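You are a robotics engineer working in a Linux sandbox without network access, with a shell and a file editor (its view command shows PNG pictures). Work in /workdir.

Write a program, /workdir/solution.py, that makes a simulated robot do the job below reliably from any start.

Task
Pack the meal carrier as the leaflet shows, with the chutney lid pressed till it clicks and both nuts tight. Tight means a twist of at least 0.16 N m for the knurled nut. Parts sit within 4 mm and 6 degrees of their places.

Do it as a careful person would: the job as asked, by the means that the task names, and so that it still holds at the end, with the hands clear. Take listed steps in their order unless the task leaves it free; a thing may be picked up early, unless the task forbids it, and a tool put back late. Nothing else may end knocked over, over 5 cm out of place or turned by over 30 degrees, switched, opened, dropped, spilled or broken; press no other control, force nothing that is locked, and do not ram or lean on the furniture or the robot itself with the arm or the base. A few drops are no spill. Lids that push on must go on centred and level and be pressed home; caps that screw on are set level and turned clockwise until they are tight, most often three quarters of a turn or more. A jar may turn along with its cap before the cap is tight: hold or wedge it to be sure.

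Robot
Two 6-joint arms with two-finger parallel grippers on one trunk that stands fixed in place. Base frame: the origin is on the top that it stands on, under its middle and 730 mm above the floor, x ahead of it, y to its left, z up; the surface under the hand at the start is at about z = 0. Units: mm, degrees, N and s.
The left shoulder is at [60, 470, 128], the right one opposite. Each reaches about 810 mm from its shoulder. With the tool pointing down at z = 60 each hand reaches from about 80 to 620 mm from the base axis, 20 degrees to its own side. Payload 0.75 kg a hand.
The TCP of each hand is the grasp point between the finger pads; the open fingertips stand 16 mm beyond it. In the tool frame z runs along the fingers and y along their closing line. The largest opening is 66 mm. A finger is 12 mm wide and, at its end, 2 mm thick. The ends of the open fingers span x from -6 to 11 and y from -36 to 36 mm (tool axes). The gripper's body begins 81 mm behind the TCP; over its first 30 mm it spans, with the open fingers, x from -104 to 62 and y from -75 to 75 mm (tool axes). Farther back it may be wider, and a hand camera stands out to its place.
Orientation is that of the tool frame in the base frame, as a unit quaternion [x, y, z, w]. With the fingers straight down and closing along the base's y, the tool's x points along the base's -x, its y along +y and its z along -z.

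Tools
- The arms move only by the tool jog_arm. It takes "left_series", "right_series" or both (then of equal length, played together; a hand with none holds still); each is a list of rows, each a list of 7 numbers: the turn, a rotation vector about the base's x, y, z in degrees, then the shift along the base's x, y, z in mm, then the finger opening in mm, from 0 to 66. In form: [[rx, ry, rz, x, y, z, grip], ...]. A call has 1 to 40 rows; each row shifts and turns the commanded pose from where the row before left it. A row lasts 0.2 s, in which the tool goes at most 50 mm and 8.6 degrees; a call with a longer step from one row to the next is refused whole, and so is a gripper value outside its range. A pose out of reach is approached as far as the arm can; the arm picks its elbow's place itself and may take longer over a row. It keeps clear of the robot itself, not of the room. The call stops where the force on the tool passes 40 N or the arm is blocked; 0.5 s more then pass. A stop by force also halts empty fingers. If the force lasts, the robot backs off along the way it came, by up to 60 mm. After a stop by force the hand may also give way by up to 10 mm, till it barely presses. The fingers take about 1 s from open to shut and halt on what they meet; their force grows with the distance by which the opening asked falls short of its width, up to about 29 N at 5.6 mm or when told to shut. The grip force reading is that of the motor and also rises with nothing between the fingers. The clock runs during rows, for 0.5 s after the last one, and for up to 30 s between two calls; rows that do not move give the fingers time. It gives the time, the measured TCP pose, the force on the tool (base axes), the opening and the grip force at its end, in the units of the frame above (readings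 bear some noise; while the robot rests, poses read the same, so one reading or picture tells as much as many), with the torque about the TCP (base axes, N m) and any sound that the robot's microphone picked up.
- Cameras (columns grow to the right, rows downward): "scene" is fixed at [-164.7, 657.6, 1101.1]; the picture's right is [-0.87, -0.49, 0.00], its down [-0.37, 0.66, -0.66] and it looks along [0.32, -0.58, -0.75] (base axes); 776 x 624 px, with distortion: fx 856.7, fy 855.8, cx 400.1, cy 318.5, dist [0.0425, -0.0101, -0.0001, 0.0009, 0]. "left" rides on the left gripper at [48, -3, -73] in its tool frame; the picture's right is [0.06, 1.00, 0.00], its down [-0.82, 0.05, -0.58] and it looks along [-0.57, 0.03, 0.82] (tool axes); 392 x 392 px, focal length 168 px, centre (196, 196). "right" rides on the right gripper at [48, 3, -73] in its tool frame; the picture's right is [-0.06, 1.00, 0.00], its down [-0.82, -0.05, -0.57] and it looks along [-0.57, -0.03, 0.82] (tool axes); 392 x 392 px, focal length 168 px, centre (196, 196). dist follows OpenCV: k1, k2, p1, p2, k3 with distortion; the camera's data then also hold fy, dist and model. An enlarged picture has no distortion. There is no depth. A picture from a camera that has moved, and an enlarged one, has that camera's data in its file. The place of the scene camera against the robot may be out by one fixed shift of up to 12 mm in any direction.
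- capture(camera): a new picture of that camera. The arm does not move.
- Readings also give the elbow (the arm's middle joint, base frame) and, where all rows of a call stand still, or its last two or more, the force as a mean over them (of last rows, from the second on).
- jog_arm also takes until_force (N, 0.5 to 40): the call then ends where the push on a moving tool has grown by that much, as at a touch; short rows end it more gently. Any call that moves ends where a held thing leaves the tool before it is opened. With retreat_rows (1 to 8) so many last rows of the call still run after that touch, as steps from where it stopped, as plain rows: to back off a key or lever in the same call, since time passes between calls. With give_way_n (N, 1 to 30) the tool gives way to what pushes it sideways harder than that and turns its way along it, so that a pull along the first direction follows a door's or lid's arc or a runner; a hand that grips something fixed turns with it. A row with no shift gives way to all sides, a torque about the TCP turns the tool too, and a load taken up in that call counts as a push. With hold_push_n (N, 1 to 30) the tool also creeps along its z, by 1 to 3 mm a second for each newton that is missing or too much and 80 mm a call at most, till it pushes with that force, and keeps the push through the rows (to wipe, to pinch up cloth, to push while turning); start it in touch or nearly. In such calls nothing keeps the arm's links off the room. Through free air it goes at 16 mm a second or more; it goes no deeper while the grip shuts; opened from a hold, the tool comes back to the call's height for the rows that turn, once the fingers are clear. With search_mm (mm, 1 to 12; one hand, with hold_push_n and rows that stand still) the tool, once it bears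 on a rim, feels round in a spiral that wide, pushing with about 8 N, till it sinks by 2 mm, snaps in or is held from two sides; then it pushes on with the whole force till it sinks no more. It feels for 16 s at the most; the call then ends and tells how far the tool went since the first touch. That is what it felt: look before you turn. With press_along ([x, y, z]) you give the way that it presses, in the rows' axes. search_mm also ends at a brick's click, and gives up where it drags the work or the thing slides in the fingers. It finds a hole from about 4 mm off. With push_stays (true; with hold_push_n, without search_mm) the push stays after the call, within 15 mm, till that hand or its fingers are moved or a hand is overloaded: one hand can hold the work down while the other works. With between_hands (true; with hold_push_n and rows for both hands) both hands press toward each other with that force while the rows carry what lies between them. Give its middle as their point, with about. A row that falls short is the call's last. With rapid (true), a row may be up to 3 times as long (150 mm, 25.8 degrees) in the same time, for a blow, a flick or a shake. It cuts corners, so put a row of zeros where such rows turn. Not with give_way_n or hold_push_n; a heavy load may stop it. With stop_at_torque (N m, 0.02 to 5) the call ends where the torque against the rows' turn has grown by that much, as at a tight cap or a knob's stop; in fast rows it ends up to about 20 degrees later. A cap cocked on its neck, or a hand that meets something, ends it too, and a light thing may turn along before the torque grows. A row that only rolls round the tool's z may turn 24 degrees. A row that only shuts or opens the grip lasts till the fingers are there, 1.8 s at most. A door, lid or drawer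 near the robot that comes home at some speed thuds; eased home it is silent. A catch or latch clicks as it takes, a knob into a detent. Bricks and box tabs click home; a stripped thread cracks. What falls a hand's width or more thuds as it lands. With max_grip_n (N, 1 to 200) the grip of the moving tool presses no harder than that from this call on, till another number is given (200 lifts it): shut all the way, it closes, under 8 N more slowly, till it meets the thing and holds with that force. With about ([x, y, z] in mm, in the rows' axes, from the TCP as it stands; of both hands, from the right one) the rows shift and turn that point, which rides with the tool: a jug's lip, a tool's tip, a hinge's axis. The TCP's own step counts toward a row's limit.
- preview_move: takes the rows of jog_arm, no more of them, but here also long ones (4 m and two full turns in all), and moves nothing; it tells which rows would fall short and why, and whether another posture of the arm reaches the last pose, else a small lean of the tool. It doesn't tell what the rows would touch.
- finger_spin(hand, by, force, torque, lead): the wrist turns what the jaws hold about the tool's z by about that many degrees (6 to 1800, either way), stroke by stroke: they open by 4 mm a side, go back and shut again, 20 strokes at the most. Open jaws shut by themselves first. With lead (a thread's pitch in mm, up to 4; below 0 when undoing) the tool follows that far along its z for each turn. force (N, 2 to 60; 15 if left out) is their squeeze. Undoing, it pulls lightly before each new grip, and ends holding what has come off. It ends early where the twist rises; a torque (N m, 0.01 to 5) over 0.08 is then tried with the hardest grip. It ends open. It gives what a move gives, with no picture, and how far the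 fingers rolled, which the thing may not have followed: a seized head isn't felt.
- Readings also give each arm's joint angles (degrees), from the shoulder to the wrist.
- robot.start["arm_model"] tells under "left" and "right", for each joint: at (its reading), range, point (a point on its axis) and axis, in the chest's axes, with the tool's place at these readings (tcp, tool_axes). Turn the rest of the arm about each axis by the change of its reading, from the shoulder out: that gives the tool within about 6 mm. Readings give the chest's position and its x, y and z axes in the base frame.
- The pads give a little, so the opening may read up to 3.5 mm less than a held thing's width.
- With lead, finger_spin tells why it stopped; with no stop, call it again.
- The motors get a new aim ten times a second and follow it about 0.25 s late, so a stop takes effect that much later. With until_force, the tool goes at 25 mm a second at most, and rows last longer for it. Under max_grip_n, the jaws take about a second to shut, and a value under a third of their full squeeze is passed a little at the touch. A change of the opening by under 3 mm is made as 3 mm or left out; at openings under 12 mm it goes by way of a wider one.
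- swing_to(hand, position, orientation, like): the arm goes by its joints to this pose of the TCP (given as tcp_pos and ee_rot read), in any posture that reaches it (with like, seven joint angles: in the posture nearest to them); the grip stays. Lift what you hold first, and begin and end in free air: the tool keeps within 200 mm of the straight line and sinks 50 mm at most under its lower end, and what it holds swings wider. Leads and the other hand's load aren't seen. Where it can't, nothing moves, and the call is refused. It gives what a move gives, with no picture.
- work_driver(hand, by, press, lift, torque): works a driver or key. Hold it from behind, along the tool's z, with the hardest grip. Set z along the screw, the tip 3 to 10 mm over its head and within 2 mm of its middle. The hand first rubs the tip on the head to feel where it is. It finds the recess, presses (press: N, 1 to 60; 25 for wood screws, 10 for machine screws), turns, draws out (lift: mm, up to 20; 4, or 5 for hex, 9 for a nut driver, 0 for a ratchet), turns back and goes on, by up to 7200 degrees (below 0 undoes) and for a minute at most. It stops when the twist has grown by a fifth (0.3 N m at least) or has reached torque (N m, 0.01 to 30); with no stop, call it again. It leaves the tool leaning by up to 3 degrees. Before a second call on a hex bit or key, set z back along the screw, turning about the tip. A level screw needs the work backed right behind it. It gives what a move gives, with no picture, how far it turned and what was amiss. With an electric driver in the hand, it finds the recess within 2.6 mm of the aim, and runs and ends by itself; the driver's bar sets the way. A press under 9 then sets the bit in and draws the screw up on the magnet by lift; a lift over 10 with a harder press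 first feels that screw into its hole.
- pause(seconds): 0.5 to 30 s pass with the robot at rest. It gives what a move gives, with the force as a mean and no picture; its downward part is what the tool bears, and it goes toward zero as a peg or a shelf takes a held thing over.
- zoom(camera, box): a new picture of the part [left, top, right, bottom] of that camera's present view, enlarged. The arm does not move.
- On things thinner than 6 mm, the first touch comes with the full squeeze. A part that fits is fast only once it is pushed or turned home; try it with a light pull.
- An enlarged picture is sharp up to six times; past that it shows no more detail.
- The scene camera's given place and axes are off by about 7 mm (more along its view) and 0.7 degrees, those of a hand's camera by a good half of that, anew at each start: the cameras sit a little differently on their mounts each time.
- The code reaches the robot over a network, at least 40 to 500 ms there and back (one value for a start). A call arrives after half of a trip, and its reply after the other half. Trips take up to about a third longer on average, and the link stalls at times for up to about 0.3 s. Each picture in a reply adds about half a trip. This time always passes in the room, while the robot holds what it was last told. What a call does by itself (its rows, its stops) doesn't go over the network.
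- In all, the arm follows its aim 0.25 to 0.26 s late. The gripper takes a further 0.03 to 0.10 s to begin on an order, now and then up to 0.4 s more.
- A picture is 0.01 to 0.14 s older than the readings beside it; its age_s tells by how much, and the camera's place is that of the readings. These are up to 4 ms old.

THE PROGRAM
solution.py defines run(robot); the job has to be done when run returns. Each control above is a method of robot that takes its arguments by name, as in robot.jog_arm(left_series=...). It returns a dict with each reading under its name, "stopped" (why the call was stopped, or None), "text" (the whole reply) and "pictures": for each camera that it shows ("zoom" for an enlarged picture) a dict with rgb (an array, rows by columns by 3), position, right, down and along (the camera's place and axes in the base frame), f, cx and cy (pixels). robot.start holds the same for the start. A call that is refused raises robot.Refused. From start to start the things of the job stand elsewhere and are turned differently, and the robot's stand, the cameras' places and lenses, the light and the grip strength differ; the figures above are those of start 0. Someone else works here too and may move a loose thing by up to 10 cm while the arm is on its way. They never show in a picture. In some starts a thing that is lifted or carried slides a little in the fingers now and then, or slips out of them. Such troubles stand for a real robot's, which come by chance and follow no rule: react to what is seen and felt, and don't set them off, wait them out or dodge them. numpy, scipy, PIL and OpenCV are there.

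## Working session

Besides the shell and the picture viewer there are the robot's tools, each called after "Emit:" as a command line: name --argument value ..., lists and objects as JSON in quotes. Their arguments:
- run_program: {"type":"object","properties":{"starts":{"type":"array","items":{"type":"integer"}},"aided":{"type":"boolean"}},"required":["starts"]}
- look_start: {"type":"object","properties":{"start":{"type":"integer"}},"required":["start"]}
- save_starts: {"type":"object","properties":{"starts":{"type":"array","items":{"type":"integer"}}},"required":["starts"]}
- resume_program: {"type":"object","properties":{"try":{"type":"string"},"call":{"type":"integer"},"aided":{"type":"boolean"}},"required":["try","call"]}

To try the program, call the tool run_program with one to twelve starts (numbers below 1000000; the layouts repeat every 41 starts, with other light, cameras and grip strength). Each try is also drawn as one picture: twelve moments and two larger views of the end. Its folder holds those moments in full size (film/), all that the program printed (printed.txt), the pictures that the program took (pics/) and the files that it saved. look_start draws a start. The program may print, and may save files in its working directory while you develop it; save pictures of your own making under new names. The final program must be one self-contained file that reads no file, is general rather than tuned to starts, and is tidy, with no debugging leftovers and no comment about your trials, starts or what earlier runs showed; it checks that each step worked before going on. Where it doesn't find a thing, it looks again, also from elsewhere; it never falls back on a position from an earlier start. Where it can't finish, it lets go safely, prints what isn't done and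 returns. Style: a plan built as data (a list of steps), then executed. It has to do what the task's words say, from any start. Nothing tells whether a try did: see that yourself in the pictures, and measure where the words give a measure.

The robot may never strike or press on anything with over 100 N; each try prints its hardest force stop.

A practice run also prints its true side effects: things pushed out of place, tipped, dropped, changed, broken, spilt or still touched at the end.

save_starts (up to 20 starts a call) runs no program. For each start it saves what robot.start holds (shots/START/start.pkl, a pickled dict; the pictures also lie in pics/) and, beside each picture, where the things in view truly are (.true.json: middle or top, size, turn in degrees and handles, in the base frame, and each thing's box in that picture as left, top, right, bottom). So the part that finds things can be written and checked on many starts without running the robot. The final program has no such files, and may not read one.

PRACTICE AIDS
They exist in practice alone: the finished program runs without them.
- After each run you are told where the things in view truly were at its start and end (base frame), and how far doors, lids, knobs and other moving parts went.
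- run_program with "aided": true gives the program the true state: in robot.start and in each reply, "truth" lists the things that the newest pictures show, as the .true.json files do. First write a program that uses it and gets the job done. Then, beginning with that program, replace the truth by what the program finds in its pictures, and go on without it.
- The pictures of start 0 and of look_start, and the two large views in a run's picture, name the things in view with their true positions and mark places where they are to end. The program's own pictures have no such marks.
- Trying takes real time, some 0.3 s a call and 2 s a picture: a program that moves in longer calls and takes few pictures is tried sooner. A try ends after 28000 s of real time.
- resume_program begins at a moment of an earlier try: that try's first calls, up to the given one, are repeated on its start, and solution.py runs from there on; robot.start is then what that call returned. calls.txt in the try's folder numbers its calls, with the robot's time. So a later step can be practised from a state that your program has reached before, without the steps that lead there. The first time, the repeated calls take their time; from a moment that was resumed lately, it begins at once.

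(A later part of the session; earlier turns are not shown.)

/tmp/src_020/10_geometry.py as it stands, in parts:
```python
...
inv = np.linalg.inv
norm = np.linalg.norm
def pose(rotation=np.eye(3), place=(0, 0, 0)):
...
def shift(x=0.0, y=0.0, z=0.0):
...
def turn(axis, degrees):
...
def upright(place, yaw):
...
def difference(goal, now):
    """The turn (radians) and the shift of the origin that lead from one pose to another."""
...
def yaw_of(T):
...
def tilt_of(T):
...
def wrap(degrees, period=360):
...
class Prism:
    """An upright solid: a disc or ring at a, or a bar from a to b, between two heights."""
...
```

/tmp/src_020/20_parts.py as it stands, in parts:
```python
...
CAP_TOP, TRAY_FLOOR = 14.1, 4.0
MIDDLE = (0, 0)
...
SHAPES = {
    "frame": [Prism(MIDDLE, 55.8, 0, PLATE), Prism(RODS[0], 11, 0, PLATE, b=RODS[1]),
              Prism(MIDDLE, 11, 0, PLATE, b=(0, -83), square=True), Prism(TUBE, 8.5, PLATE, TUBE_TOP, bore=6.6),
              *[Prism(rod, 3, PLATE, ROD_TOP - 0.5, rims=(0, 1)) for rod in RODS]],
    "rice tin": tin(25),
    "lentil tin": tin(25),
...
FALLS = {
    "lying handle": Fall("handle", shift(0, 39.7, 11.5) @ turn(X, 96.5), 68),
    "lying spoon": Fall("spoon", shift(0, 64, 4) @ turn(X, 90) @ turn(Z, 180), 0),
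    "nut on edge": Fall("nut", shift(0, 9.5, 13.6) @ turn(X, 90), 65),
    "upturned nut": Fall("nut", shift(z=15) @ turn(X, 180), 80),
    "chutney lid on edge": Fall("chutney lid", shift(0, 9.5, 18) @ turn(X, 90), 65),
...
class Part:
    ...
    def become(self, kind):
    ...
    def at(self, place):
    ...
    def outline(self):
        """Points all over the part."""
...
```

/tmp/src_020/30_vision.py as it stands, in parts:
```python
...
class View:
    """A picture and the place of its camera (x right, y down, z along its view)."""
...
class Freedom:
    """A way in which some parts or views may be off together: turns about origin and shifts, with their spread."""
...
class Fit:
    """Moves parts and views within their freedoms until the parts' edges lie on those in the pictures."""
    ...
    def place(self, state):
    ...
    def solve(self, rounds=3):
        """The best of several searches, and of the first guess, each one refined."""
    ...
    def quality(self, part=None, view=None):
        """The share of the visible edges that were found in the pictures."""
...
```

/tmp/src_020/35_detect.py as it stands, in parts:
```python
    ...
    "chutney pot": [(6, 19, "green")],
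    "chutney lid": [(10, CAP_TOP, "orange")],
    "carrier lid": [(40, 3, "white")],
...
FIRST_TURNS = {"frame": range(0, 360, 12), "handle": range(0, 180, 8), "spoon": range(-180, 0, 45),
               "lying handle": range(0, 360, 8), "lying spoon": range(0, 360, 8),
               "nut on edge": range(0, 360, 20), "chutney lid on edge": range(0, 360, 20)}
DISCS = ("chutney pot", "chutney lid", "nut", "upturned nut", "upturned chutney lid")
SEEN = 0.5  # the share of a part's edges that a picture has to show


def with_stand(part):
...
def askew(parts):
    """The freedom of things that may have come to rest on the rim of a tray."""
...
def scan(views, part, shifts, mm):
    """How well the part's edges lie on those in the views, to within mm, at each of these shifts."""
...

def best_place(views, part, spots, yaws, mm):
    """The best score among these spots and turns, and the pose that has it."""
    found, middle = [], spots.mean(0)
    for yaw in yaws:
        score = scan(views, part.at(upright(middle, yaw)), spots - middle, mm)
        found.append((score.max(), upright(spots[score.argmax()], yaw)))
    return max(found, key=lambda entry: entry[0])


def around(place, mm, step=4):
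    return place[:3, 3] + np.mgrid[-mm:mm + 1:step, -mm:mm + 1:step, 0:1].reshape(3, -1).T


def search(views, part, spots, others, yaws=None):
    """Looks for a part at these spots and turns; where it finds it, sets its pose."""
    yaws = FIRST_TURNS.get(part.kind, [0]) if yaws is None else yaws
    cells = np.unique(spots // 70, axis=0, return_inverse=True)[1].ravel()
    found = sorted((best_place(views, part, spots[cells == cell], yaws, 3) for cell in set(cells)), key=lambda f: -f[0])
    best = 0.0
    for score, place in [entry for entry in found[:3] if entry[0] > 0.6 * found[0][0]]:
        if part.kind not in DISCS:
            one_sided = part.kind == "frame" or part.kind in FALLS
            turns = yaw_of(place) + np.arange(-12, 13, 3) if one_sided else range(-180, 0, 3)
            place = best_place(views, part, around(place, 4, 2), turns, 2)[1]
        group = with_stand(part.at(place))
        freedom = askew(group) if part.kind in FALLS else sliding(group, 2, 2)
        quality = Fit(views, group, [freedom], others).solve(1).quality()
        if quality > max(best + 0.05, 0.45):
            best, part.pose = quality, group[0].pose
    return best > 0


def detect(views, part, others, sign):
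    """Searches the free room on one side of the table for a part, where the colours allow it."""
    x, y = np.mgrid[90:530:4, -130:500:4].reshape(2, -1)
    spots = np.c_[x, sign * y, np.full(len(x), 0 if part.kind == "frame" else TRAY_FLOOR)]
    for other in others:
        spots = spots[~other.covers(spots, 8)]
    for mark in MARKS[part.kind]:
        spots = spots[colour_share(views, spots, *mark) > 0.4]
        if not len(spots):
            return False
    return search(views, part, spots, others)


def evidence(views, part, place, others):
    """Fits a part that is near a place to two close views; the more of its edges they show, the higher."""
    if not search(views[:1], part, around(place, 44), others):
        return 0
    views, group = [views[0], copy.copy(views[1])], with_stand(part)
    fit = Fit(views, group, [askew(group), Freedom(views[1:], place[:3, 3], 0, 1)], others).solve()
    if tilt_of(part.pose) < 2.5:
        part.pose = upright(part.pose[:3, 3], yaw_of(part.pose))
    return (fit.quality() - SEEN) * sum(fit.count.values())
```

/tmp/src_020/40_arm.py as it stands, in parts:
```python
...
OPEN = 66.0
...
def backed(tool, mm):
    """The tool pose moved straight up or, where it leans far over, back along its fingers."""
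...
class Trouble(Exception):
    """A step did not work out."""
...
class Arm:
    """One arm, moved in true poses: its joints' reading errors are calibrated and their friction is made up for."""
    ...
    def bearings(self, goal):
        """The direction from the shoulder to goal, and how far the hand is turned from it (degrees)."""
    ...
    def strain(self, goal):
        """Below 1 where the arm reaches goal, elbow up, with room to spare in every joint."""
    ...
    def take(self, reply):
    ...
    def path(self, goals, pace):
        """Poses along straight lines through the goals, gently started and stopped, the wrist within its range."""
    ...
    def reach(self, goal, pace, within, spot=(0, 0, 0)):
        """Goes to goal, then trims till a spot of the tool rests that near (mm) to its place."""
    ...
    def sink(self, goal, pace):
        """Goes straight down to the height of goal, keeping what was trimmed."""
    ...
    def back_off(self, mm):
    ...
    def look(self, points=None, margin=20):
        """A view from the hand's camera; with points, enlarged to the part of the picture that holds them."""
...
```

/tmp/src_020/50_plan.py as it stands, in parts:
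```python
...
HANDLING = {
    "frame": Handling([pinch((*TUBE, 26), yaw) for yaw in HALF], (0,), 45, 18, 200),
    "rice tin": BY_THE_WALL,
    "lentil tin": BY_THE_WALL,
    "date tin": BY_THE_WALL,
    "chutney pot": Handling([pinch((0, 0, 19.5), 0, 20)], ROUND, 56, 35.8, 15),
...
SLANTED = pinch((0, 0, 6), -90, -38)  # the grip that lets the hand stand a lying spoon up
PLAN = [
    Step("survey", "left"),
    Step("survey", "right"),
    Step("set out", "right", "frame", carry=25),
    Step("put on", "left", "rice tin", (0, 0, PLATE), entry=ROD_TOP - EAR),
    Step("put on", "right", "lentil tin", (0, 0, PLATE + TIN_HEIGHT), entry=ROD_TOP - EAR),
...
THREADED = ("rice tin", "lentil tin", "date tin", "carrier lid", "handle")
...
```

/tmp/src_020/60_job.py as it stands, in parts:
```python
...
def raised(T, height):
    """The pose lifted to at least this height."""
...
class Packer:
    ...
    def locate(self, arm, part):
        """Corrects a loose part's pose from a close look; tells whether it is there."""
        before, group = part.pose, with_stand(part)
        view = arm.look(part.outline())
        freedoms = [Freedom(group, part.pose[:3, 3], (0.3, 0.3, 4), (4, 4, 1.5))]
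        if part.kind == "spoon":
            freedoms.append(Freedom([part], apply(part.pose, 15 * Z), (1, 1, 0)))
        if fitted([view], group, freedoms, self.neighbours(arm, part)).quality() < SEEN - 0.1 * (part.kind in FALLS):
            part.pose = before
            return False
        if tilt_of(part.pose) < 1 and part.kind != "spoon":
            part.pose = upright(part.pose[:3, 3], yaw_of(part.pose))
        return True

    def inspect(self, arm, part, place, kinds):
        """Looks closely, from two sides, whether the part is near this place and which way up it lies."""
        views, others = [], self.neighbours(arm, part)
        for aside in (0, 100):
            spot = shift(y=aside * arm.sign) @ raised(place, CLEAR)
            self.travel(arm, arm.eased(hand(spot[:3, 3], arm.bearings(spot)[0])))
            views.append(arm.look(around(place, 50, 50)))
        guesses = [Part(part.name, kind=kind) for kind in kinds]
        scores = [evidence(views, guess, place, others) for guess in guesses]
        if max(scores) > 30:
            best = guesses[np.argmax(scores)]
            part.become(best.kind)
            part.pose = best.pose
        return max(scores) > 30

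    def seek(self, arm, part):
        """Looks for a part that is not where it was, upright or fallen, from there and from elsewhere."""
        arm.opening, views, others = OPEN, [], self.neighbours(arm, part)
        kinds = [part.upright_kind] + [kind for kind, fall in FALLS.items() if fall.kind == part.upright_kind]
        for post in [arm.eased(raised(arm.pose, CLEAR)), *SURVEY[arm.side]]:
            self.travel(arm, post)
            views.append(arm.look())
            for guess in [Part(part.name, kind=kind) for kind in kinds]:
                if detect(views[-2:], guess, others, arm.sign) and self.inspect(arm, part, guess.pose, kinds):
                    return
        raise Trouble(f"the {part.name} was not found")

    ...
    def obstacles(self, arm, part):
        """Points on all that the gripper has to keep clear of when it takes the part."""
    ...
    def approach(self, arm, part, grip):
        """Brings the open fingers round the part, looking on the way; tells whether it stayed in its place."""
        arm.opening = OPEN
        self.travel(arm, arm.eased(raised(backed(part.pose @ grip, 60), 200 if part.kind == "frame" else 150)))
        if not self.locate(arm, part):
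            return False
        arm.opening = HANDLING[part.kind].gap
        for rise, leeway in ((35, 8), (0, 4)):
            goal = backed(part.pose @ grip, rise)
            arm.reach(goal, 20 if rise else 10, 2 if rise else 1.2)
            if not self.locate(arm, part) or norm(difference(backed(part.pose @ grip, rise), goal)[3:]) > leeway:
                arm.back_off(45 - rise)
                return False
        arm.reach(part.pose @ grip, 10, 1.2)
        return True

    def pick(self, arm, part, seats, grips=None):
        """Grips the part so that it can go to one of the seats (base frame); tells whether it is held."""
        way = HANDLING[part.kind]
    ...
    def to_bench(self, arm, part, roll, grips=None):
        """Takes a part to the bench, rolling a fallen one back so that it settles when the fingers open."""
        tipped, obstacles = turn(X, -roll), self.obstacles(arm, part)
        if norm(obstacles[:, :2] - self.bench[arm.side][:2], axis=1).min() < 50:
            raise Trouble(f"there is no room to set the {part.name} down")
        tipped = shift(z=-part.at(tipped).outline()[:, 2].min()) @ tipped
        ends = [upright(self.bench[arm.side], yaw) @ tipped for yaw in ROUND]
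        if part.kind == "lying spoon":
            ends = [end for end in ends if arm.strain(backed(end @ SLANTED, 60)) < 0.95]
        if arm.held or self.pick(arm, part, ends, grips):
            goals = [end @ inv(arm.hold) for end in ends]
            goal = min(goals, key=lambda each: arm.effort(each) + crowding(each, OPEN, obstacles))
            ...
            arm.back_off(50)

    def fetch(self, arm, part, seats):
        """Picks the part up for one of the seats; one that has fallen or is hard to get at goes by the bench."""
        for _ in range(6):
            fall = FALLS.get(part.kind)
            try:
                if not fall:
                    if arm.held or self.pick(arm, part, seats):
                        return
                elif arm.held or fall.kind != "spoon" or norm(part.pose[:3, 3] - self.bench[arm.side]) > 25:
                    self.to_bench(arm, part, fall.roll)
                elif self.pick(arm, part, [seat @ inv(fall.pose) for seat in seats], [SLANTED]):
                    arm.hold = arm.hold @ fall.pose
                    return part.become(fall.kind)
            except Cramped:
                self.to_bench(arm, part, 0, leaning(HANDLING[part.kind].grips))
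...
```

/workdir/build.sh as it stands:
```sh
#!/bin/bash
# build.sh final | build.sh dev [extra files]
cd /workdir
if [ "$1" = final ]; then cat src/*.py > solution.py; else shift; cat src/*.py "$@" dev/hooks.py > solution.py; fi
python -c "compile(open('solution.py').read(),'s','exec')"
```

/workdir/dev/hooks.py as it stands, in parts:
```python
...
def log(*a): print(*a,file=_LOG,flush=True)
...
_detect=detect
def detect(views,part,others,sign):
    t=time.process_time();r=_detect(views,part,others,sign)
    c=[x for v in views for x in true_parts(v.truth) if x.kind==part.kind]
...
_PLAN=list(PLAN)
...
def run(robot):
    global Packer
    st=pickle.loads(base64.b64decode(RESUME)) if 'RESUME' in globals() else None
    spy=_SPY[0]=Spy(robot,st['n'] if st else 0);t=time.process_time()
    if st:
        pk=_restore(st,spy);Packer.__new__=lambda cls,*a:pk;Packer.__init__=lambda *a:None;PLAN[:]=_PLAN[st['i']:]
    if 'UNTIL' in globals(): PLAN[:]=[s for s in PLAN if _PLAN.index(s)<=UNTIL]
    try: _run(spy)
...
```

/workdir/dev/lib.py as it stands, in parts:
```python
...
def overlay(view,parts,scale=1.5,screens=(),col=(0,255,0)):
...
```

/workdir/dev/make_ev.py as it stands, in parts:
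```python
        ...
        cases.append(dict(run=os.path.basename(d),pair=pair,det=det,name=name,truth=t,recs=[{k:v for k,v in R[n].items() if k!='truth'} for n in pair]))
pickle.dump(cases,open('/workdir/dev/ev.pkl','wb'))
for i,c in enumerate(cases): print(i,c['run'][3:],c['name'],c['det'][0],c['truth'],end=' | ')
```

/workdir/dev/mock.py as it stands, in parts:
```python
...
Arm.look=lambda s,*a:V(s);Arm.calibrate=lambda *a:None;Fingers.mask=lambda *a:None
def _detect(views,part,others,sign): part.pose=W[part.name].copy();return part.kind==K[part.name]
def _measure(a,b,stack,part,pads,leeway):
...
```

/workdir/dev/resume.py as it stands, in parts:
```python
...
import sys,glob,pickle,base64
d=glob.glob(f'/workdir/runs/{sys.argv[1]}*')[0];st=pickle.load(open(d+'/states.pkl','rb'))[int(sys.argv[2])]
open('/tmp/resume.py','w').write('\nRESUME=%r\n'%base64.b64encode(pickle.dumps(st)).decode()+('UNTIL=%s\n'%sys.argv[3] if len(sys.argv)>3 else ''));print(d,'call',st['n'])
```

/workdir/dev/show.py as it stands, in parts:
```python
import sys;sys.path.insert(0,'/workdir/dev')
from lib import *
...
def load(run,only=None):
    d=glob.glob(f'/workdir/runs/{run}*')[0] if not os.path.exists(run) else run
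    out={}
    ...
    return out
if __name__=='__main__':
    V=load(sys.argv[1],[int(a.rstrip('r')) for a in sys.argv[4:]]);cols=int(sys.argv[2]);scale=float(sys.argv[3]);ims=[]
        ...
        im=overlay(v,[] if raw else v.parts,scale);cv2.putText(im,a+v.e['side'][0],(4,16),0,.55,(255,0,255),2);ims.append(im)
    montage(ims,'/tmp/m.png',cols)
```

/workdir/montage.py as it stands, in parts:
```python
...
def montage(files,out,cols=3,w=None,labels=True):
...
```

```bash
cd /workdir && cat > dev/ev.py <<'E'
# evidence regression: python dev/ev.py [case numbers or name filter]
import sys;sys.path.insert(0,'/workdir/dev')
from show import *
import time
cv2.setNumThreads(1)
C=pickle.load(open('/workdir/dev/ev.pkl','rb'))
def views_of(c):
    out=[]
    for e in c['recs']:
        v=View(dict(rgb=cv2.imdecode(e['png'],-1),f=e['f'],cx=e['cx'],cy=e['cy']),e['first'],e['angles'])
        v.clear=np.unpackbits(e['clear'])[:v.clear.size].reshape(v.clear.shape);out.append(v)
    return out
def others_of(c):
    S=pickle.load(open('/workdir/runs/'+c['run']+'/states.pkl','rb'));st=max((s for s in S.values() if s['n']<=c['pair'][0]),key=lambda s:s['n']);side=c['recs'][0]['side']
    return [Part(n,e['pose']) for n,e in st['loose'][side].items() if n!=c['name']]+[Part(n,st['arms'][side]['carrier']@e['pose']) for n,e in st['packed'].items()]
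if __name__=='__main__':
    ims=[]
    for i in [int(a) for a in sys.argv[1:]]:
        c=C[i];views=views_of(c);others=others_of(c);up=Part(c['name']).upright_kind;out=[];best=None;t=time.time()
        for kind in [up]+[k for k,f in FALLS.items() if f.kind==up]:
            p=Part(c['name'],kind=kind);e=evidence(views,p,upright(c['det'][1],c['det'][2]),others)
            out.append('%s %.0f'%(kind.replace('chutney lid','cap'),e))
            if p.pose is not None and (best is None or e>best[0]): best=(e,p)
        print(i,c['run'][4:],c['truth'],'|',', '.join(out),'|','%s tilt %.0f yaw %.0f'%(best[1].pose[:3,3].round(),tilt_of(best[1].pose),yaw_of(best[1].pose)) if best and best[0]>30 else '','%.0fs'%(time.time()-t),flush=True)
        if best and len(ims)<16: ims+=[overlay(v,[best[1]],1) for v in views]
    if ims: montage(ims,'/tmp/m.png',4)
E
python - <<'E'
s=open('/workdir/src/35_detect.py').read()
old=s[s.index('def best_place('):s.index('def around(')]
new='''def best_place(views, part, spots, attitudes, mm):
    """The best score among these spots and the part's poses over them, and the pose that has it."""
    found, middle = [], spots.mean(0)
    for attitude in attitudes:
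        score = scan(views, part.at(shift(*middle) @ attitude), spots - middle, mm)
        found.append((score.max(), shift(*spots[score.argmax()]) @ attitude))
    return max(found, key=lambda entry: entry[0])


def turned(yaws):
    return [turn(Z, yaw) for yaw in yaws]


def resting(part, attitude):
    """The part's pose with this attitude and its lowest point at height 0."""
    return shift(z=-part.at(attitude).outline()[:, 2].min()) @ attitude


def propped(part, yaw):
    """The poses of a part that has one side up on something."""
    return [resting(part, turn(side[:3, 0], degrees) @ turn(Z, yaw))
            for degrees, step in ((12, 45), (24, 30), (36, 30)) for side in turned(range(0, 360, step))]


'''
s=s.replace(old,new)
s=s.replace('''    yaws = FIRST_TURNS.get(part.kind, [0]) if yaws is None else yaws
''','''    first = turned(FIRST_TURNS.get(part.kind, [0]) if yaws is None else yaws)
''')
s=s.replace("spots[cells == cell], yaws, 3) for cell in set(cells)), key=lambda f: -f[0])","spots[cells == n], first, 3) for n in set(cells)), key=lambda f: -f[0])")
s=s.replace("around(place, 4, 2), turns, 2)","around(place, 4, 2), turned(turns), 2)")
old=s[s.index('def evidence('):]
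new='''def evidence(views, part, place, others):
    """Fits a part that is near a place to two close views; the more of its edges they show, the higher."""
    guesses, best = [part.pose] if search(views[:1], part, around(place, 44), others) else [], 0
    if part.kind in THREADED:
        guesses.append(best_place(views, part, around(place, 36), propped(part, yaw_of(place)), 3)[1])
    for guess in guesses:
        both, group = [views[0], copy.copy(views[1])], with_stand(part.at(guess))
        fit = Fit(both, group, [askew(group), Freedom(both[1:], place[:3, 3], 0, 1)], others).solve()
        score, found = (fit.quality() - SEEN) * sum(fit.count.values()), group[0].pose
        if score > best:
            best, part.pose = score, upright(found[:3, 3], yaw_of(found)) if tilt_of(found) < 2.5 else found
    return best


'''
s=s.replace(old,new)
open('/workdir/src/35_detect.py','w').write(s)
E
export OMP_NUM_THREADS=1 OPENBLAS_NUM_THREADS=1; python dev/ev.py 10 11 15 16 17 134 9 12 13 14 18 19 20 21 22 23 24 25
```

```text
10 start10 ([342.0, 232.0, 46.0], 28, -85.0) | rice tin 316 | [354. 240.  27.] tilt 28 yaw -85 2s
11 start10 ([342.0, 232.0, 46.0], 28, -85.0) | rice tin 304 | [353. 241.  27.] tilt 27 yaw -85 2s
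15 start12 ([344.0, -185.0, 21.0], 9, -94.0) | carrier lid 421 | [ 344. -182.   13.] tilt 9 yaw -93 2s
16 start12 ([344.0, -185.0, 21.0], 9, -94.0) | carrier lid 414 | [ 344. -182.   13.] tilt 9 yaw -93 1s
17 start12 ([344.0, -185.0, 21.0], 9, -94.0) | carrier lid 423 | [ 344. -182.   13.] tilt 9 yaw -93 2s
134 start8 ([369.0, -208.0, 36.0], 6, -77.0) | handle 312, lying handle 0 | [ 365. -206.   13.] tilt 7 yaw -76 4s
9 start10 ([246.0, 236.0, 25.0], 0, -88.0) | rice tin 282 | [249. 241.   4.] tilt 0 yaw -87 2s
12 start11 ([263.0, 232.0, 25.0], 0, -88.0) | rice tin 307 | [270. 235.   4.] tilt 0 yaw -88 2s
13 start11 ([252.0, -373.0, 25.0], 0, -89.0) | lentil tin 246 | [ 262. -374.    3.] tilt 0 yaw -89 2s
14 start12 ([252.0, -296.0, 25.0], 0, -95.0) | lentil tin 323 | [ 253. -291.    4.] tilt 0 yaw -94 2s
18 start12 ([344.0, -185.0, 21.0], 9, -94.0) | carrier lid 437 | [ 344. -182.   13.] tilt 9 yaw -93 2s
19 start12 ([344.0, -185.0, 21.0], 9, -94.0) | carrier lid 404 | [ 344. -182.   13.] tilt 9 yaw -93 2s
20 start12 ([344.0, -185.0, 21.0], 9, -94.0) | carrier lid 414 | [ 344. -182.   13.] tilt 9 yaw -93 2s
21 start12 ([344.0, -185.0, 21.0], 9, -94.0) | carrier lid 424 | [ 344. -182.   13.] tilt 9 yaw -93 2s
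22 start12 ([344.0, -185.0, 21.0], 9, -94.0) | carrier lid 419 | [ 344. -182.   13.] tilt 9 yaw -93 2s
23 start12 ([344.0, -185.0, 21.0], 9, -94.0) | carrier lid 422 | [ 344. -182.   13.] tilt 9 yaw -93 1s
24 start12 ([344.0, -185.0, 21.0], 9, -94.0) | carrier lid 423 | [ 344. -182.   13.] tilt 9 yaw -93 1s
25 start12 ([344.0, -185.0, 21.0], 9, -94.0) | carrier lid 417 | [ 344. -182.   13.] tilt 9 yaw -93 2s
```

```bash
cd /workdir && export OMP_NUM_THREADS=1 OPENBLAS_NUM_THREADS=1; grep "capture" runs/020_start10/log.txt | awk '{printf "%s ", $1}'; echo; cat > /tmp/dt.py <<'E'
import sys;sys.path.insert(0,'/workdir/dev')
from ev import *
import lib
ns=[81,87,93,95,98,101,103,105,107,110]
V=load('/workdir/runs/020_start10',ns);others=others_of(C[10])
ns=[n for n in ns if n in V]
for v in V.values(): v.pose=v.e['first']
_q=Fit.quality;Q=[]
def q(s,*a,**k): r=_q(s,*a,**k);Q.append((round(r,2),s.parts[0].pose[:2,3].round()));return r
Fit.quality=q
for i,n in enumerate(ns):
    for vs in ([V[n]],[V[m] for m in ns[max(i-1,0):i+1]]):
        Q.clear();p=Part('rice tin');r=detect(vs,p,others,1);print(n,len(vs),r,Q[2::3],end=' | ')
    print()
E
python /tmp/dt.py
```

```text
#2 #4 #6 #9 #11 #13 #15 #18 #25 #29 #60 #81 #87 #93 #95 #98 #101 #103 #105 #107 #110 #113 #115 #117 #119 #122 #125 #127 #129 #131 #134 
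81 1 True [(0.52, array([344., 232.])), (0.47, array([344., 232.]))] | 81 1 True [(0.52, array([344., 232.])), (0.47, array([344., 232.]))] | 
87 1 True [(0.53, array([344., 239.])), (0.48, array([345., 239.]))] | 87 2 True [(0.47, array([344., 239.])), (0.45, array([345., 239.]))] | 
93 1 False [(0.36, array([351., 238.]))] | 93 2 False [(0.43, array([344., 238.])), (0.41, array([344., 239.]))] | 
95 1 True [(0.46, array([340., 251.])), (0.47, array([352., 239.]))] | 95 2 False [(0.43, array([340., 238.])), (0.42, array([352., 238.]))] | 
98 1 False [(0.44, array([342., 234.])), (0.4, array([348., 236.]))] | 98 2 False [(0.41, array([340., 238.])), (0.43, array([352., 239.]))] | 
101 1 False [(0.42, array([342., 234.])), (0.4, array([348., 236.]))] | 101 2 False [(0.44, array([342., 234.])), (0.4, array([348., 236.]))] | 
103 1 True [(0.51, array([344., 242.])), (0.48, array([346., 238.]))] | 103 2 False [(0.41, array([349., 236.])), (0.41, array([349., 236.]))] | 
105 1 False [(0.41, array([344., 233.]))] | 105 2 False [(0.41, array([349., 238.])), (0.41, array([349., 238.]))] | 
107 1 True [(0.46, array([340., 251.])), (0.42, array([353., 240.]))] | 107 2 False [(0.41, array([339., 239.])), (0.43, array([353., 239.]))] | 
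110 1 False [(0.43, array([342., 234.])), (0.4, array([349., 235.]))] | 110 2 False [(0.4, array([351., 240.])), (0.37, array([341., 240.]))] | 
```

```bash
cd /workdir && export OMP_NUM_THREADS=1 OPENBLAS_NUM_THREADS=1; cat > /tmp/sp2.py <<'E'
import sys;sys.path.insert(0,'/workdir/dev')
from ev import *
var=sys.argv[1]
B=shift(y=-41)@np.diag([1,22/15,1,1])
stem=Prism(MIDDLE,4,-60,20,rims=(0,0),place=shift(z=4)@turn(X,90))
if var=='b': SHAPES['lying spoon']=[stem,Prism((0,60),3.9,3.5,4.5,rims=(0,1)),Prism(MIDDLE,15,3.5,4.5,rims=(0,1),place=B)]
if var=='c': SHAPES['lying spoon']=[stem,Prism((0,60),3.9,3.5,4.5,rims=(0,1)),Prism(MIDDLE,14.5,3.5,4.5,rims=(0,1),place=B)]
out=[]
for i in [4,5,7,55,58,60,68,93,95,97,109,110,112,135,136,2,3,6,29,30,54,90,91,117]:
    c=C[i];p=Part('spoon',kind='lying spoon');e=evidence(views_of(c),p,upright(c['det'][1],c['det'][2]),others_of(c))
    out.append('%d:%.0f'%(i,e)+(' z%.0f t%s'%(p.pose[2,3],np.degrees(p.pose[2,:2]).round().astype(int)) if e>20 else ''))
print(var,' | '.join(out))
E
(python /tmp/sp2.py a & python /tmp/sp2.py b; wait; python /tmp/sp2.py c)
```

```text
b 4:43 z6 t[-3  9] | 5:53 z5 t[-8  1] | 7:49 z5 t[-5  4] | 55:106 z1 t[4 2] | 58:98 z1 t[3 0] | 60:106 z2 t[3 0] | 68:109 z3 t[0 0] | 93:51 z-2 t[  1 -11] | 95:126 z2 t[-2  1] | 97:129 z2 t[0 0] | 109:0 | 110:124 z1 t[5 0] | 112:121 z1 t[ 3 -1] | 135:50 z7 t[-4 -3] | 136:66 z4 t[-3  1] | 2:0 | 3:0 | 6:0 | 29:0 | 30:0 | 54:0 | 90:0 | 91:0 | 117:0
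a 4:50 z3 t[-3  9] | 5:44 z7 t[-9  0] | 7:42 z1 t[3 3] | 55:141 z-3 t[7 2] | 58:130 z-2 t[4 0] | 60:163 z-4 t[4 0] | 68:133 z-2 t[0 0] | 93:124 z0 t[0 0] | 95:156 z-2 t[0 0] | 97:137 z-4 t[-1 -5] | 109:39 z7 t[0 3] | 110:151 z-1 t[3 1] | 112:169 z-5 t[ 7 -1] | 135:84 z7 t[-4 -2] | 136:75 z6 t[2 5] | 2:0 | 3:0 | 6:0 | 29:0 | 30:1 | 54:0 | 90:0 | 91:0 | 117:0
c 4:32 z7 t[0 8] | 5:42 z3 t[-9  2] | 7:42 z2 t[-3 -3] | 55:104 z5 t[3 0] | 58:116 z4 t[ 8 -2] | 60:122 z4 t[ 7 -2] | 68:108 z7 t[ 3 -1] | 93:67 z6 t[0 0] | 95:108 z8 t[ 3 -2] | 97:124 z9 t[0 0] | 109:0 | 110:144 z5 t[ 7 -1] | 112:141 z5 t[ 9 -2] | 135:27 z3 t[-3 -4] | 136:39 z1 t[0 0] | 2:0 | 3:0 | 6:0 | 29:0 | 30:0 | 54:0 | 90:0 | 91:0 | 117:0
```

```bash
cd /workdir && cat > /tmp/st.py <<'E'
import sys;sys.path.insert(0,'/workdir/dev')
from lib import *
class R: start=pickle.load(open('/workdir/shots/0/start.pkl','rb'))
a=Arm(R,'left')
for b in ((310,250,4),(343,294,4),(335,234,4)):
  print(b)
  for yaw in range(0,360,30):
    e=upright(b,yaw);g=e@SLANTED
    print('  ',wrap(yaw),'%.2f %.2f %.2f'%(a.strain(g),a.strain(backed(g,60)),a.strain(raised(backed(g,60),150))),'vertical grips',[round(a.strain(e@x),2) for x in HANDLING['lying spoon'].grips[:2]],'roll %.0f'%a.bearings(g)[1])
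E
python /tmp/st.py; grep -h "^reach" runs/020_start5/log.txt | tail -40 | head -12
```

```text
(310, 250, 4)
   0.0 0.72 0.81 0.92 vertical grips [np.float64(0.72), np.float64(0.82)] roll -47
   30.0 0.78 0.88 0.99 vertical grips [np.float64(0.72), np.float64(1.01)] roll -18
   60.0 0.79 0.89 1.00 vertical grips [np.float64(0.72), np.float64(1.05)] roll 11
   90.0 0.74 0.83 0.94 vertical grips [np.float64(0.72), np.float64(0.86)] roll 40
   120.0 0.65 0.72 0.83 vertical grips [np.float64(0.72), np.float64(0.73)] roll 70
   150.0 0.74 0.71 0.69 vertical grips [np.float64(0.73), np.float64(0.72)] roll 100
   -180.0 0.82 0.82 0.77 vertical grips [np.float64(0.82), np.float64(0.72)] roll 130
   -150.0 0.89 0.90 0.84 vertical grips [np.float64(1.01), np.float64(0.72)] roll 161
   -120.0 0.90 0.92 0.89 vertical grips [np.float64(1.05), np.float64(0.72)] roll -168
   -90.0 0.84 0.85 0.79 vertical grips [np.float64(0.86), np.float64(0.72)] roll -138
   -60.0 0.76 0.74 0.69 vertical grips [np.float64(0.73), np.float64(0.72)] roll -107
   -30.0 0.67 0.69 0.80 vertical grips [np.float64(0.72), np.float64(0.73)] roll -77
(343, 294, 4)
   0.0 0.68 0.77 0.88 vertical grips [np.float64(0.72), np.float64(0.76)] roll -57
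   30.0 0.77 0.87 0.98 vertical grips [np.float64(0.72), np.float64(0.95)] roll -27
   60.0 0.80 0.90 1.01 vertical grips [np.float64(0.72), np.float64(1.11)] roll 2
   90.0 0.76 0.86 0.97 vertical grips [np.float64(0.72), np.float64(0.92)] roll 31
   120.0 0.67 0.76 0.87 vertical grips [np.float64(0.72), np.float64(0.74)] roll 60
   150.0 0.71 0.67 0.74 vertical grips [np.float64(0.72), np.float64(0.72)] roll 90
   -180.0 0.80 0.79 0.74 vertical grips [np.float64(0.76), np.float64(0.72)] roll 120
   -150.0 0.87 0.88 0.82 vertical grips [np.float64(0.95), np.float64(0.72)] roll 151
   -120.0 1.21 1.01 1.08 vertical grips [np.float64(1.11), np.float64(0.72)] roll -178
   -90.0 0.87 0.87 0.82 vertical grips [np.float64(0.92), np.float64(0.72)] roll -147
   -60.0 0.79 0.77 0.73 vertical grips [np.float64(0.74), np.float64(0.72)] roll -117
   -30.0 0.70 0.66 0.76 vertical grips [np.float64(0.72), np.float64(0.72)] roll -86
(335, 234, 4)
   0.0 0.74 0.83 0.94 vertical grips [np.float64(0.68), np.float64(0.81)] roll -48
   30.0 0.82 0.92 1.03 vertical grips [np.float64(0.68), np.float64(1.0)] roll -19
   60.0 0.83 0.93 1.05 vertical grips [np.float64(0.68), np.float64(1.06)] roll 10
   90.0 0.77 0.87 0.97 vertical grips [np.float64(0.68), np.float64(0.87)] roll 40
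   120.0 0.66 0.74 0.85 vertical grips [np.float64(0.68), np.float64(0.69)] roll 69
   150.0 0.70 0.67 0.70 vertical grips [np.float64(0.69), np.float64(0.68)] roll 99
   -180.0 0.79 0.79 0.74 vertical grips [np.float64(0.81), np.float64(0.68)] roll 129
   -150.0 0.85 0.87 0.82 vertical grips [np.float64(1.0), np.float64(0.68)] roll 160
   -120.0 0.86 0.89 0.91 vertical grips [np.float64(1.06), np.float64(0.68)] roll -169
   -90.0 0.81 0.82 0.77 vertical grips [np.float64(0.87), np.float64(0.68)] roll -138
   -60.0 0.72 0.71 0.66 vertical grips [np.float64(0.69), np.float64(0.68)] roll -108
   -30.0 0.63 0.70 0.80 vertical grips [np.float64(0.68), np.float64(0.69)] roll -78
reach 3 calls within 1.2 miss [ 0.2 -0.4 -0.8  0.2] lean 0.6
reach 0 calls within 1.2 miss [ 0.2 -0.3 -0.2  0. ] lean 0.6
reach 4 calls within 3 miss [-0.1 -0.7 -1.6 -1.9] lean 1.9
reach 2 calls within 2 miss [-0.2 -0.4 -0.1  1.6] lean 0.4
reach 2 calls within 1.2 miss [-0.2 -0.3  0.2  0.7] lean 0.5
reach 1 calls within 1.2 miss [ 0.3 -0.1 -0.   0.4] lean 0.7
reach 7 calls within 0.42 miss [ 0.  -0.2 -0.4  0. ] lean 0.3
reach 0 calls within 1.2 miss [0.1 0.  0.5 0. ] lean 0.7
reach 1 calls within 1.5 miss [0.2 0.3 0.2 0.4] lean 1.5
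reach 6 calls within 0.8 miss [ 0.  -0.4 -0.3  2.4] lean 0.3
reach 1 calls within 0.8 miss [-0.2 -0.1 -0.   1.4] lean 0.2
reach 2 calls within 0.8 miss [-0.2 -0.1 -0.2 -0.7] lean 0.2
```

```bash
cd /workdir && python - <<'E'
import re
def sub(f,a,b):
    s=open(f).read();assert s.count(a)==1,(a,s.count(a));open(f,'w').write(s.replace(a,b))
D='src/35_detect.py';J='src/60_job.py';P='src/50_plan.py'
sub(D,'''def search(views, part, spots, others, yaws=None):
    """Looks for a part at these spots and turns; where it finds it, sets its pose."""''','''def search(views, part, spots, others, yaws=None, least=LIKELY):
    """Looks for a part at these spots and turns; where the views show enough of its edges, sets its pose."""''')
sub(D,"max(best + 0.05, 0.45)","max(best + 0.05, least)")
sub(D,"def detect(views, part, others, sign):","def detect(views, part, others, sign, least=LIKELY):")
sub(D,"    return search(views, part, spots, others)\n","    return search(views, part, spots, others, least=least)\n")
sub(D,"SEEN = 0.5  # the share of a part's edges that a picture has to show\n","SEEN, LIKELY, FAINT = 0.5, 0.45, 0.3  # shares of a part's edges that a picture shows\nCONVINCING = 30  # the evidence from which on a part counts as found\n")
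sub(J,'''        before, group = part.pose, with_stand(part)
        view = arm.look(part.outline())
        freedoms = [Freedom(group, part.pose[:3, 3], (0.3, 0.3, 4), (4, 4, 1.5))]
''','''        before, group, fallen = part.pose, with_stand(part), part.kind in FALLS
        view = arm.look(part.outline())
        freedoms = [Freedom(group, part.pose[:3, 3], (0.3, 0.3, 4), (4, 4, 0 if fallen else 1.5))]
''')
sub(J,"SEEN - 0.1 * (part.kind in FALLS):","SEEN - 0.1 * fallen:")
sub(J,'''        if max(scores) > 30:
            best = guesses[np.argmax(scores)]
            part.become(best.kind)
            part.pose = best.pose
        return max(scores) > 30
''','''        if max(scores) < CONVINCING:
            return False
        best = guesses[np.argmax(scores)]
        part.become(best.kind)
        part.pose = raised(best.pose, TRAY_FLOOR / 2) if best.kind in FALLS else best.pose
        return True
''')
sub(J,'''                if detect(views[-2:], guess, others, arm.sign) and self.inspect(arm, part, guess.pose, kinds):
''','''                least = FAINT if guess.kind in THREADED else LIKELY
                if detect(views[-2:], guess, others, arm.sign, least) and self.inspect(arm, part, guess.pose, kinds):
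''')
sub(J,'''        arm.opening = HANDLING[part.kind].gap
        for rise, leeway in ((35, 8), (0, 4)):
            goal = backed(part.pose @ grip, rise)
            arm.reach(goal, 20 if rise else 10, 2 if rise else 1.2)
            if not self.locate(arm, part) or norm(difference(backed(part.pose @ grip, rise), goal)[3:]) > leeway:
                arm.back_off(45 - rise)
                return False
        arm.reach(part.pose @ grip, 10, 1.2)
        return True
''','''        arm.opening = HANDLING[part.kind].gap
        for rise, pace, within, leeway in ((35, 20, 2, 8), (0, 10, 1.2, 4)):
            before = goal(rise)
            arm.reach(before, pace, within)
            if not self.locate(arm, part) or norm(difference(goal(rise), before)[3:]) > leeway:
                arm.back_off(45 - rise)
                return False
        arm.reach(goal(0), 10, 1.2)
        if hover:
            arm.sink(part.pose @ grip, 4)
        return True
''')
sub(J,'''tells whether it stayed in its place."""
        arm.opening = OPEN
''','''tells whether it stayed in its place."""
        def goal(rise):
            return shift(z=hover) @ backed(part.pose @ grip, rise)

        hover = 9 * (part.kind in FALLS)  # the fingertips go down to the tray for these, and must not drag it
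        arm.opening = OPEN
''')
sub(J,'''        tipped, obstacles = turn(X, -roll), self.obstacles(arm, part)
''','''        tipped, obstacles = resting(part, turn(X, -roll)), self.obstacles(arm, part)
''')
sub(J,'''        tipped = shift(z=-part.at(tipped).outline()[:, 2].min()) @ tipped
''','')
sub(J,'''            ends = [end for end in ends if arm.strain(backed(end @ SLANTED, 60)) < 0.95]
''','''            ends = sorted(ends, key=lambda end: max(arm.strain(backed(end @ SLANTED, mm)) for mm in (0, 60)))[:5]
''')
sub(J,'''            fall = FALLS.get(part.kind)
            try:
                if not fall:
                    if arm.held or self.pick(arm, part, seats):
                        return
                elif arm.held or fall.kind != "spoon" or norm(part.pose[:3, 3] - self.bench[arm.side]) > 25:
                    self.to_bench(arm, part, fall.roll)
                elif self.pick(arm, part, [seat @ inv(fall.pose) for seat in seats], [SLANTED]):
                    arm.hold = arm.hold @ fall.pose
                    return part.become(fall.kind)
''','''            fall = FALLS.get(part.kind)
            try:
                if not fall:
                    if arm.held or self.pick(arm, part, seats):
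                        return
                elif arm.held or fall.kind != "spoon" or norm(part.pose[:3, 3] - self.bench[arm.side]) > 25:
                    self.to_bench(arm, part, fall.roll)
                elif self.stand_up(arm, part, seats):
                    return
''')
sub(J,'''    def fetch(self, arm, part, seats):''','''    def stand_up(self, arm, spoon, seats):
        """Takes the spoon that lies on the bench so that the hand can hold it upright; tells whether it is held."""
        fall = FALLS[spoon.kind]
        spoon.pose = upright((*spoon.pose[:2, 3], self.bench[arm.side][2]), yaw_of(spoon.pose))
        if not self.pick(arm, spoon, [seat @ inv(fall.pose) for seat in seats], [SLANTED]):
            return False
        arm.hold = arm.hold @ fall.pose
        spoon.become(fall.kind)
        return True

    def fetch(self, arm, part, seats):''')
sub('dev/hooks.py',"def detect(views,part,others,sign):\n    t=time.process_time();r=_detect(views,part,others,sign)","def detect(views,part,others,sign,*a):\n    t=time.process_time();r=_detect(views,part,others,sign,*a)")
sub('dev/mock.py',"def _detect(views,part,others,sign):","def _detect(views,part,others,sign,*a):")
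E
for a in "" "lying spoon" "lying handle" "upturned nut" "upturned chutney lid" "nut on edge" "frame"; do if [ -z "$a" ]; then python dev/mock.py; else python dev/mock.py "$a"; fi 2>&1 | grep -v "^rice tin\|^joint" | cut -c1-200; done; cat dev/resume.py
```

```text
The meal carrier is packed.
calls 300 time 535
put on spoon: the left arm was stopped (left the tool)
released lying spoon tilt 90.00043329477863 low 4.952240919847238 gripper low 4.802140793967087 strain 0.664145407271435
The meal carrier is packed.
calls 326 time 589
put on handle: the right arm was stopped (left the tool)
released lying handle tilt 28.49999996790047 low 5.030252275061869 gripper low 21.85878370013869 strain 0.7283576639824771
The meal carrier is packed.
calls 324 time 582
put on first nut: the right arm was stopped (left the tool)
released upturned nut tilt 99.99999965639613 low 4.638326225091578 gripper low 13.325371347085765 strain 0.7327449953446914
released nut on edge tilt 24.99999485481697 low 5.029272161592837 gripper low 10.000652321913055 strain 0.7227784216364225
The meal carrier is packed.
calls 338 time 615
put on chutney lid: the left arm was stopped (left the tool)
released upturned chutney lid tilt 99.9999999739294 low 4.745465128173514 gripper low 17.63840584464109 strain 0.6474003236354362
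released chutney lid on edge tilt 25.000000220055526 low 4.997813123642627 gripper low 12.267279486524355 strain 0.6407507310358501
The meal carrier is packed.
calls 340 time 640
put on first nut: the right arm was stopped (left the tool)
released nut on edge tilt 25.000004910394136 low 4.954724603695694 gripper low 9.991263164439356 strain 0.7226965400328845
The meal carrier is packed.
calls 324 time 580
set out frame: the right arm was stopped (left the tool)
The meal carrier is packed.
calls 311 time 551
# resume.py RUN STEP [UNTIL] -> /tmp/resume.py
import sys,glob,pickle,base64
d=glob.glob(f'/workdir/runs/{sys.argv[1]}*')[0];st=pickle.load(open(d+'/states.pkl','rb'))[int(sys.argv[2])]
open('/tmp/resume.py','w').write('\nRESUME=%r\n'%base64.b64encode(pickle.dumps(st)).decode()+('UNTIL=%s\n'%sys.argv[3] if len(sys.argv)>3 else ''));print(d,'call',st['n'])
```

```bash
cd /workdir && cat > dev/resume.py <<'E'
# resume.py RUN:STEP[:UNTIL[:CALL]] ... -> /tmp/resume.py ; with CALL the step begins with a recovery
import sys,glob,pickle,base64
out=[]
for a in sys.argv[1:]:
    a=a.split(':');d='/workdir/runs/'+a[0];st=pickle.load(open(d+'/states.pkl','rb'))[int(a[1])]
    st['until']=int(a[2]) if len(a)>2 else 99;st['recover']=len(a)>3
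    if st['recover']: st['n']=int(a[3])
    st['clock']=float([l for l in open(d+'/log.txt') if l.startswith(' #') and ' t=' in l and int(l.split()[0][1:])<=st['n']][-1].split()[1][2:])
    out.append(st);print(d,'call',st['n'],st['clock'])
open('/tmp/resume.py','w').write('\nRESUME=%r\n'%base64.b64encode(pickle.dumps(out)).decode())
E
python - <<'E'
def sub(f,a,b):
    s=open(f).read();assert s.count(a)==1,(a,s.count(a));open(f,'w').write(s.replace(a,b))
H='/workdir/dev/hooks.py'
sub(H,"""    st=pickle.loads(base64.b64decode(RESUME)) if 'RESUME' in globals() else None
""","""    st=min(pickle.loads(base64.b64decode(RESUME)),key=lambda s:abs(s['clock']-robot.start['clock'])+1000*min(norm(np.radians(robot.start[h+'_joint angles'])[Arm.JOINTS]-s['arms'][h]['angles']) for h in('left','right'))) if 'RESUME' in globals() else None
""")
sub(H,"""PLAN[:]=_PLAN[st['i']:]
""","""PLAN[:]=_PLAN[st['i']:st['until']+1];log('resumed',st['i'],st['n'],st['clock'],robot.start['clock'])
        if st['recover']:
            a=pk.arms[PLAN[0].side];a.take(robot.start);a.slack=np.zeros(6);a.opening=0 if a.width<1 else a.width;a.command=Rotation.from_quat(robot.start[a.side+'_ee_rot']);name=PLAN[0].action.replace(' ','_');real=getattr(Packer,name)
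            def first(*a): setattr(Packer,name,real);raise Trouble('resumed')
            setattr(Packer,name,first)
""")
E
grep -n "injected" -B1 runs/020_start{1,4,5,7}/log.txt | grep -v TROUBLE | cut -c1-80; python dev/resume.py 020_start10:3:5:78 && ./build.sh dev /tmp/resume.py
```

```text
runs/020_start1/log.txt-413- #233 t=425 jog l 2 {'max_grip_n': 200} [301.5, 205.
--
runs/020_start1/log.txt-1047- #627 t=1096 jog l 2 {'max_grip_n': 200} [349.4, 82
--
runs/020_start4/log.txt-414- #233 t=416 jog l 2 {'max_grip_n': 200} [150.4, 65.3
--
runs/020_start4/log.txt-1064- #639 t=1113 jog l 2 {'max_grip_n': 200} [393.2, 12
--
runs/020_start5/log.txt-772- #439 t=772 jog r 2 {'max_grip_n': 200} [239.0, -194
--
runs/020_start5/log.txt-1038- #615 t=1082 jog l 2 {'max_grip_n': 200} [333.5, 19
--
runs/020_start7/log.txt-643- #356 t=656 jog r 2 {'max_grip_n': 200} [238.9, -203
--
runs/020_start7/log.txt-1085- #646 t=1187 jog l 2 {'max_grip_n': 200} [274.5, 83
/workdir/runs/020_start10 call 78 208.0
```

Emit:
resume_program --try "020_start10" --call 78 --aided true

```text
start 10: the program ran to its end; ended at 306 s after 55 calls; force stops 0; side effects: none; picture: runs/021_start10/film.png
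truly, at the start (base frame, mm): meal carrier frame middle [338.0, -52.0, 84.0], turned -105.0 degrees; rice meal tin middle [265.0, 255.0, 25.0], turned -90.0 degrees; lentil meal tin middle [232.0, -375.0, 25.0], turned -91.0 degrees; date meal tin middle [415.0, 255.0, 25.0], turned -90.0 degrees; chutney pot middle [335.0, 120.0, 17.0], turned -90.0 degrees; meal carrier lid middle [366.0, -376.0, 12.0], turned -91.0 degrees; carrying handle middle [460.0, -363.0, 28.0], turned -91.0 degrees; carrier spoon middle [440.0, 115.0, 67.0], turned -90.0 degrees; chutney lid middle [235.0, 120.0, 12.0], turned -90.0 degrees; knurled nut middle [238.0, -240.0, 12.0], turned -91.0 degrees; knurled nut middle [338.0, -241.0, 12.0], turned -91.0 degrees; carrier parts tray middle [327.0, -341.0, 6.0], turned -91.0 degrees; meal tin tray middle [340.0, 220.0, 17.0], turned -90.0 degrees; meal carrier leaflet middle [623.0, -89.0, 133.0], turned -91.0 degrees
truly, at the end (base frame, mm): meal carrier frame middle [218.0, -26.0, 84.0], turned -179.0 degrees; rice meal tin middle [342.0, 232.0, 46.0], turned -85.0 degrees; lentil meal tin middle [232.0, -375.0, 25.0], turned -91.0 degrees; date meal tin middle [435.0, 260.0, 25.0], turned -91.0 degrees; chutney pot middle [335.0, 120.0, 17.0], turned -90.0 degrees; meal carrier lid middle [366.0, -376.0, 12.0], turned -91.0 degrees; carrying handle middle [460.0, -363.0, 28.0], turned -91.0 degrees; carrier spoon middle [439.0, 115.0, 67.0], turned -90.0 degrees; chutney lid middle [235.0, 120.0, 12.0], turned -90.0 degrees; knurled nut middle [338.0, -241.0, 12.0], turned -91.0 degrees; meal tin tray middle [339.0, 220.0, 17.0], turned -90.0 degrees; carrier parts tray middle [327.0, -341.0, 6.0], turned -91.0 degrees
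put on rice tin: resumed
put on rice tin: resumed
put on rice tin: resumed
put on rice tin: resumed
put on rice tin: resumed
put on rice tin: resumed
Not done: put on rice tin; put on lentil tin; put on date tin
calls 133 pics 27 cpu 28
```

```bash
cd /workdir && python - <<'E'
def sub(f,a,b):
    s=open(f).read();assert s.count(a)==1,(a,s.count(a));open(f,'w').write(s.replace(a,b))
H='/workdir/dev/hooks.py'
sub(H,"""            def first(*a): setattr(Packer,name,real);raise Trouble('resumed')
""","""            def first(*a):
                if st.pop('recover',0): raise Trouble('resumed')
                return real(*a)
""")
E
./build.sh dev /tmp/resume.py; grep "detect\|evid" runs/021_start10/log.txt | head -4
```

```text
detect rice tin 1 True 0.6s [343.9 231.8   4. ] tilt [0. 0.] yaw -84.8 err [ 2. -0.] 0
evidence rice tin 311 [354.  240.5  26.4] tilt [-26.1  -6.2] yaw -84.8 [([342.0, 232.0, 46.0], 28, -85.0)]
detect rice tin 1 True 0.6s [352.  234.6   4. ] tilt [0. 0.] yaw -75.7 err [10.  3.] 9
evidence rice tin 0  [([342.0, 232.0, 46.0], 28, -85.0)]
```

Emit:
resume_program --try "020_start10" --call 78 --aided true

```text
start 10: the program ran to its end; ended at 447 s after 132 calls; force stops 0; side effects: none; picture: runs/022_start10/film.png
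truly, at the start (base frame, mm): meal carrier frame middle [338.0, -52.0, 84.0], turned -105.0 degrees; rice meal tin middle [265.0, 255.0, 25.0], turned -90.0 degrees; lentil meal tin middle [232.0, -375.0, 25.0], turned -91.0 degrees; date meal tin middle [415.0, 255.0, 25.0], turned -90.0 degrees; chutney pot middle [335.0, 120.0, 17.0], turned -90.0 degrees; meal carrier lid middle [366.0, -376.0, 12.0], turned -91.0 degrees; carrying handle middle [460.0, -363.0, 28.0], turned -91.0 degrees; carrier spoon middle [440.0, 115.0, 67.0], turned -90.0 degrees; chutney lid middle [235.0, 120.0, 12.0], turned -90.0 degrees; knurled nut middle [238.0, -240.0, 12.0], turned -91.0 degrees; knurled nut middle [338.0, -241.0, 12.0], turned -91.0 degrees; carrier parts tray middle [327.0, -341.0, 6.0], turned -91.0 degrees; meal tin tray middle [340.0, 220.0, 17.0], turned -90.0 degrees; meal carrier leaflet middle [623.0, -89.0, 133.0], turned -91.0 degrees
truly, at the end (base frame, mm): meal carrier frame middle [218.0, -26.0, 84.0], turned -179.0 degrees; rice meal tin middle [217.0, -40.0, 26.0], turned 49.0 degrees; lentil meal tin middle [217.0, -40.0, 68.0], turned -180.0 degrees; date meal tin middle [218.0, -41.0, 110.0], turned 1.0 degrees; chutney pot middle [335.0, 120.0, 17.0], turned -90.0 degrees; meal carrier lid middle [366.0, -376.0, 12.0], turned -91.0 degrees; carrying handle middle [460.0, -363.0, 28.0], turned -91.0 degrees; carrier spoon middle [439.0, 115.0, 67.0], turned -90.0 degrees; chutney lid middle [235.0, 120.0, 12.0], turned -90.0 degrees; knurled nut middle [338.0, -241.0, 12.0], turned -91.0 degrees; meal tin tray middle [339.0, 220.0, 17.0], turned -90.0 degrees; carrier parts tray middle [327.0, -341.0, 6.0], turned -91.0 degrees
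put on rice tin: resumed
The meal carrier is packed.
calls 210 pics 58 cpu 37
```

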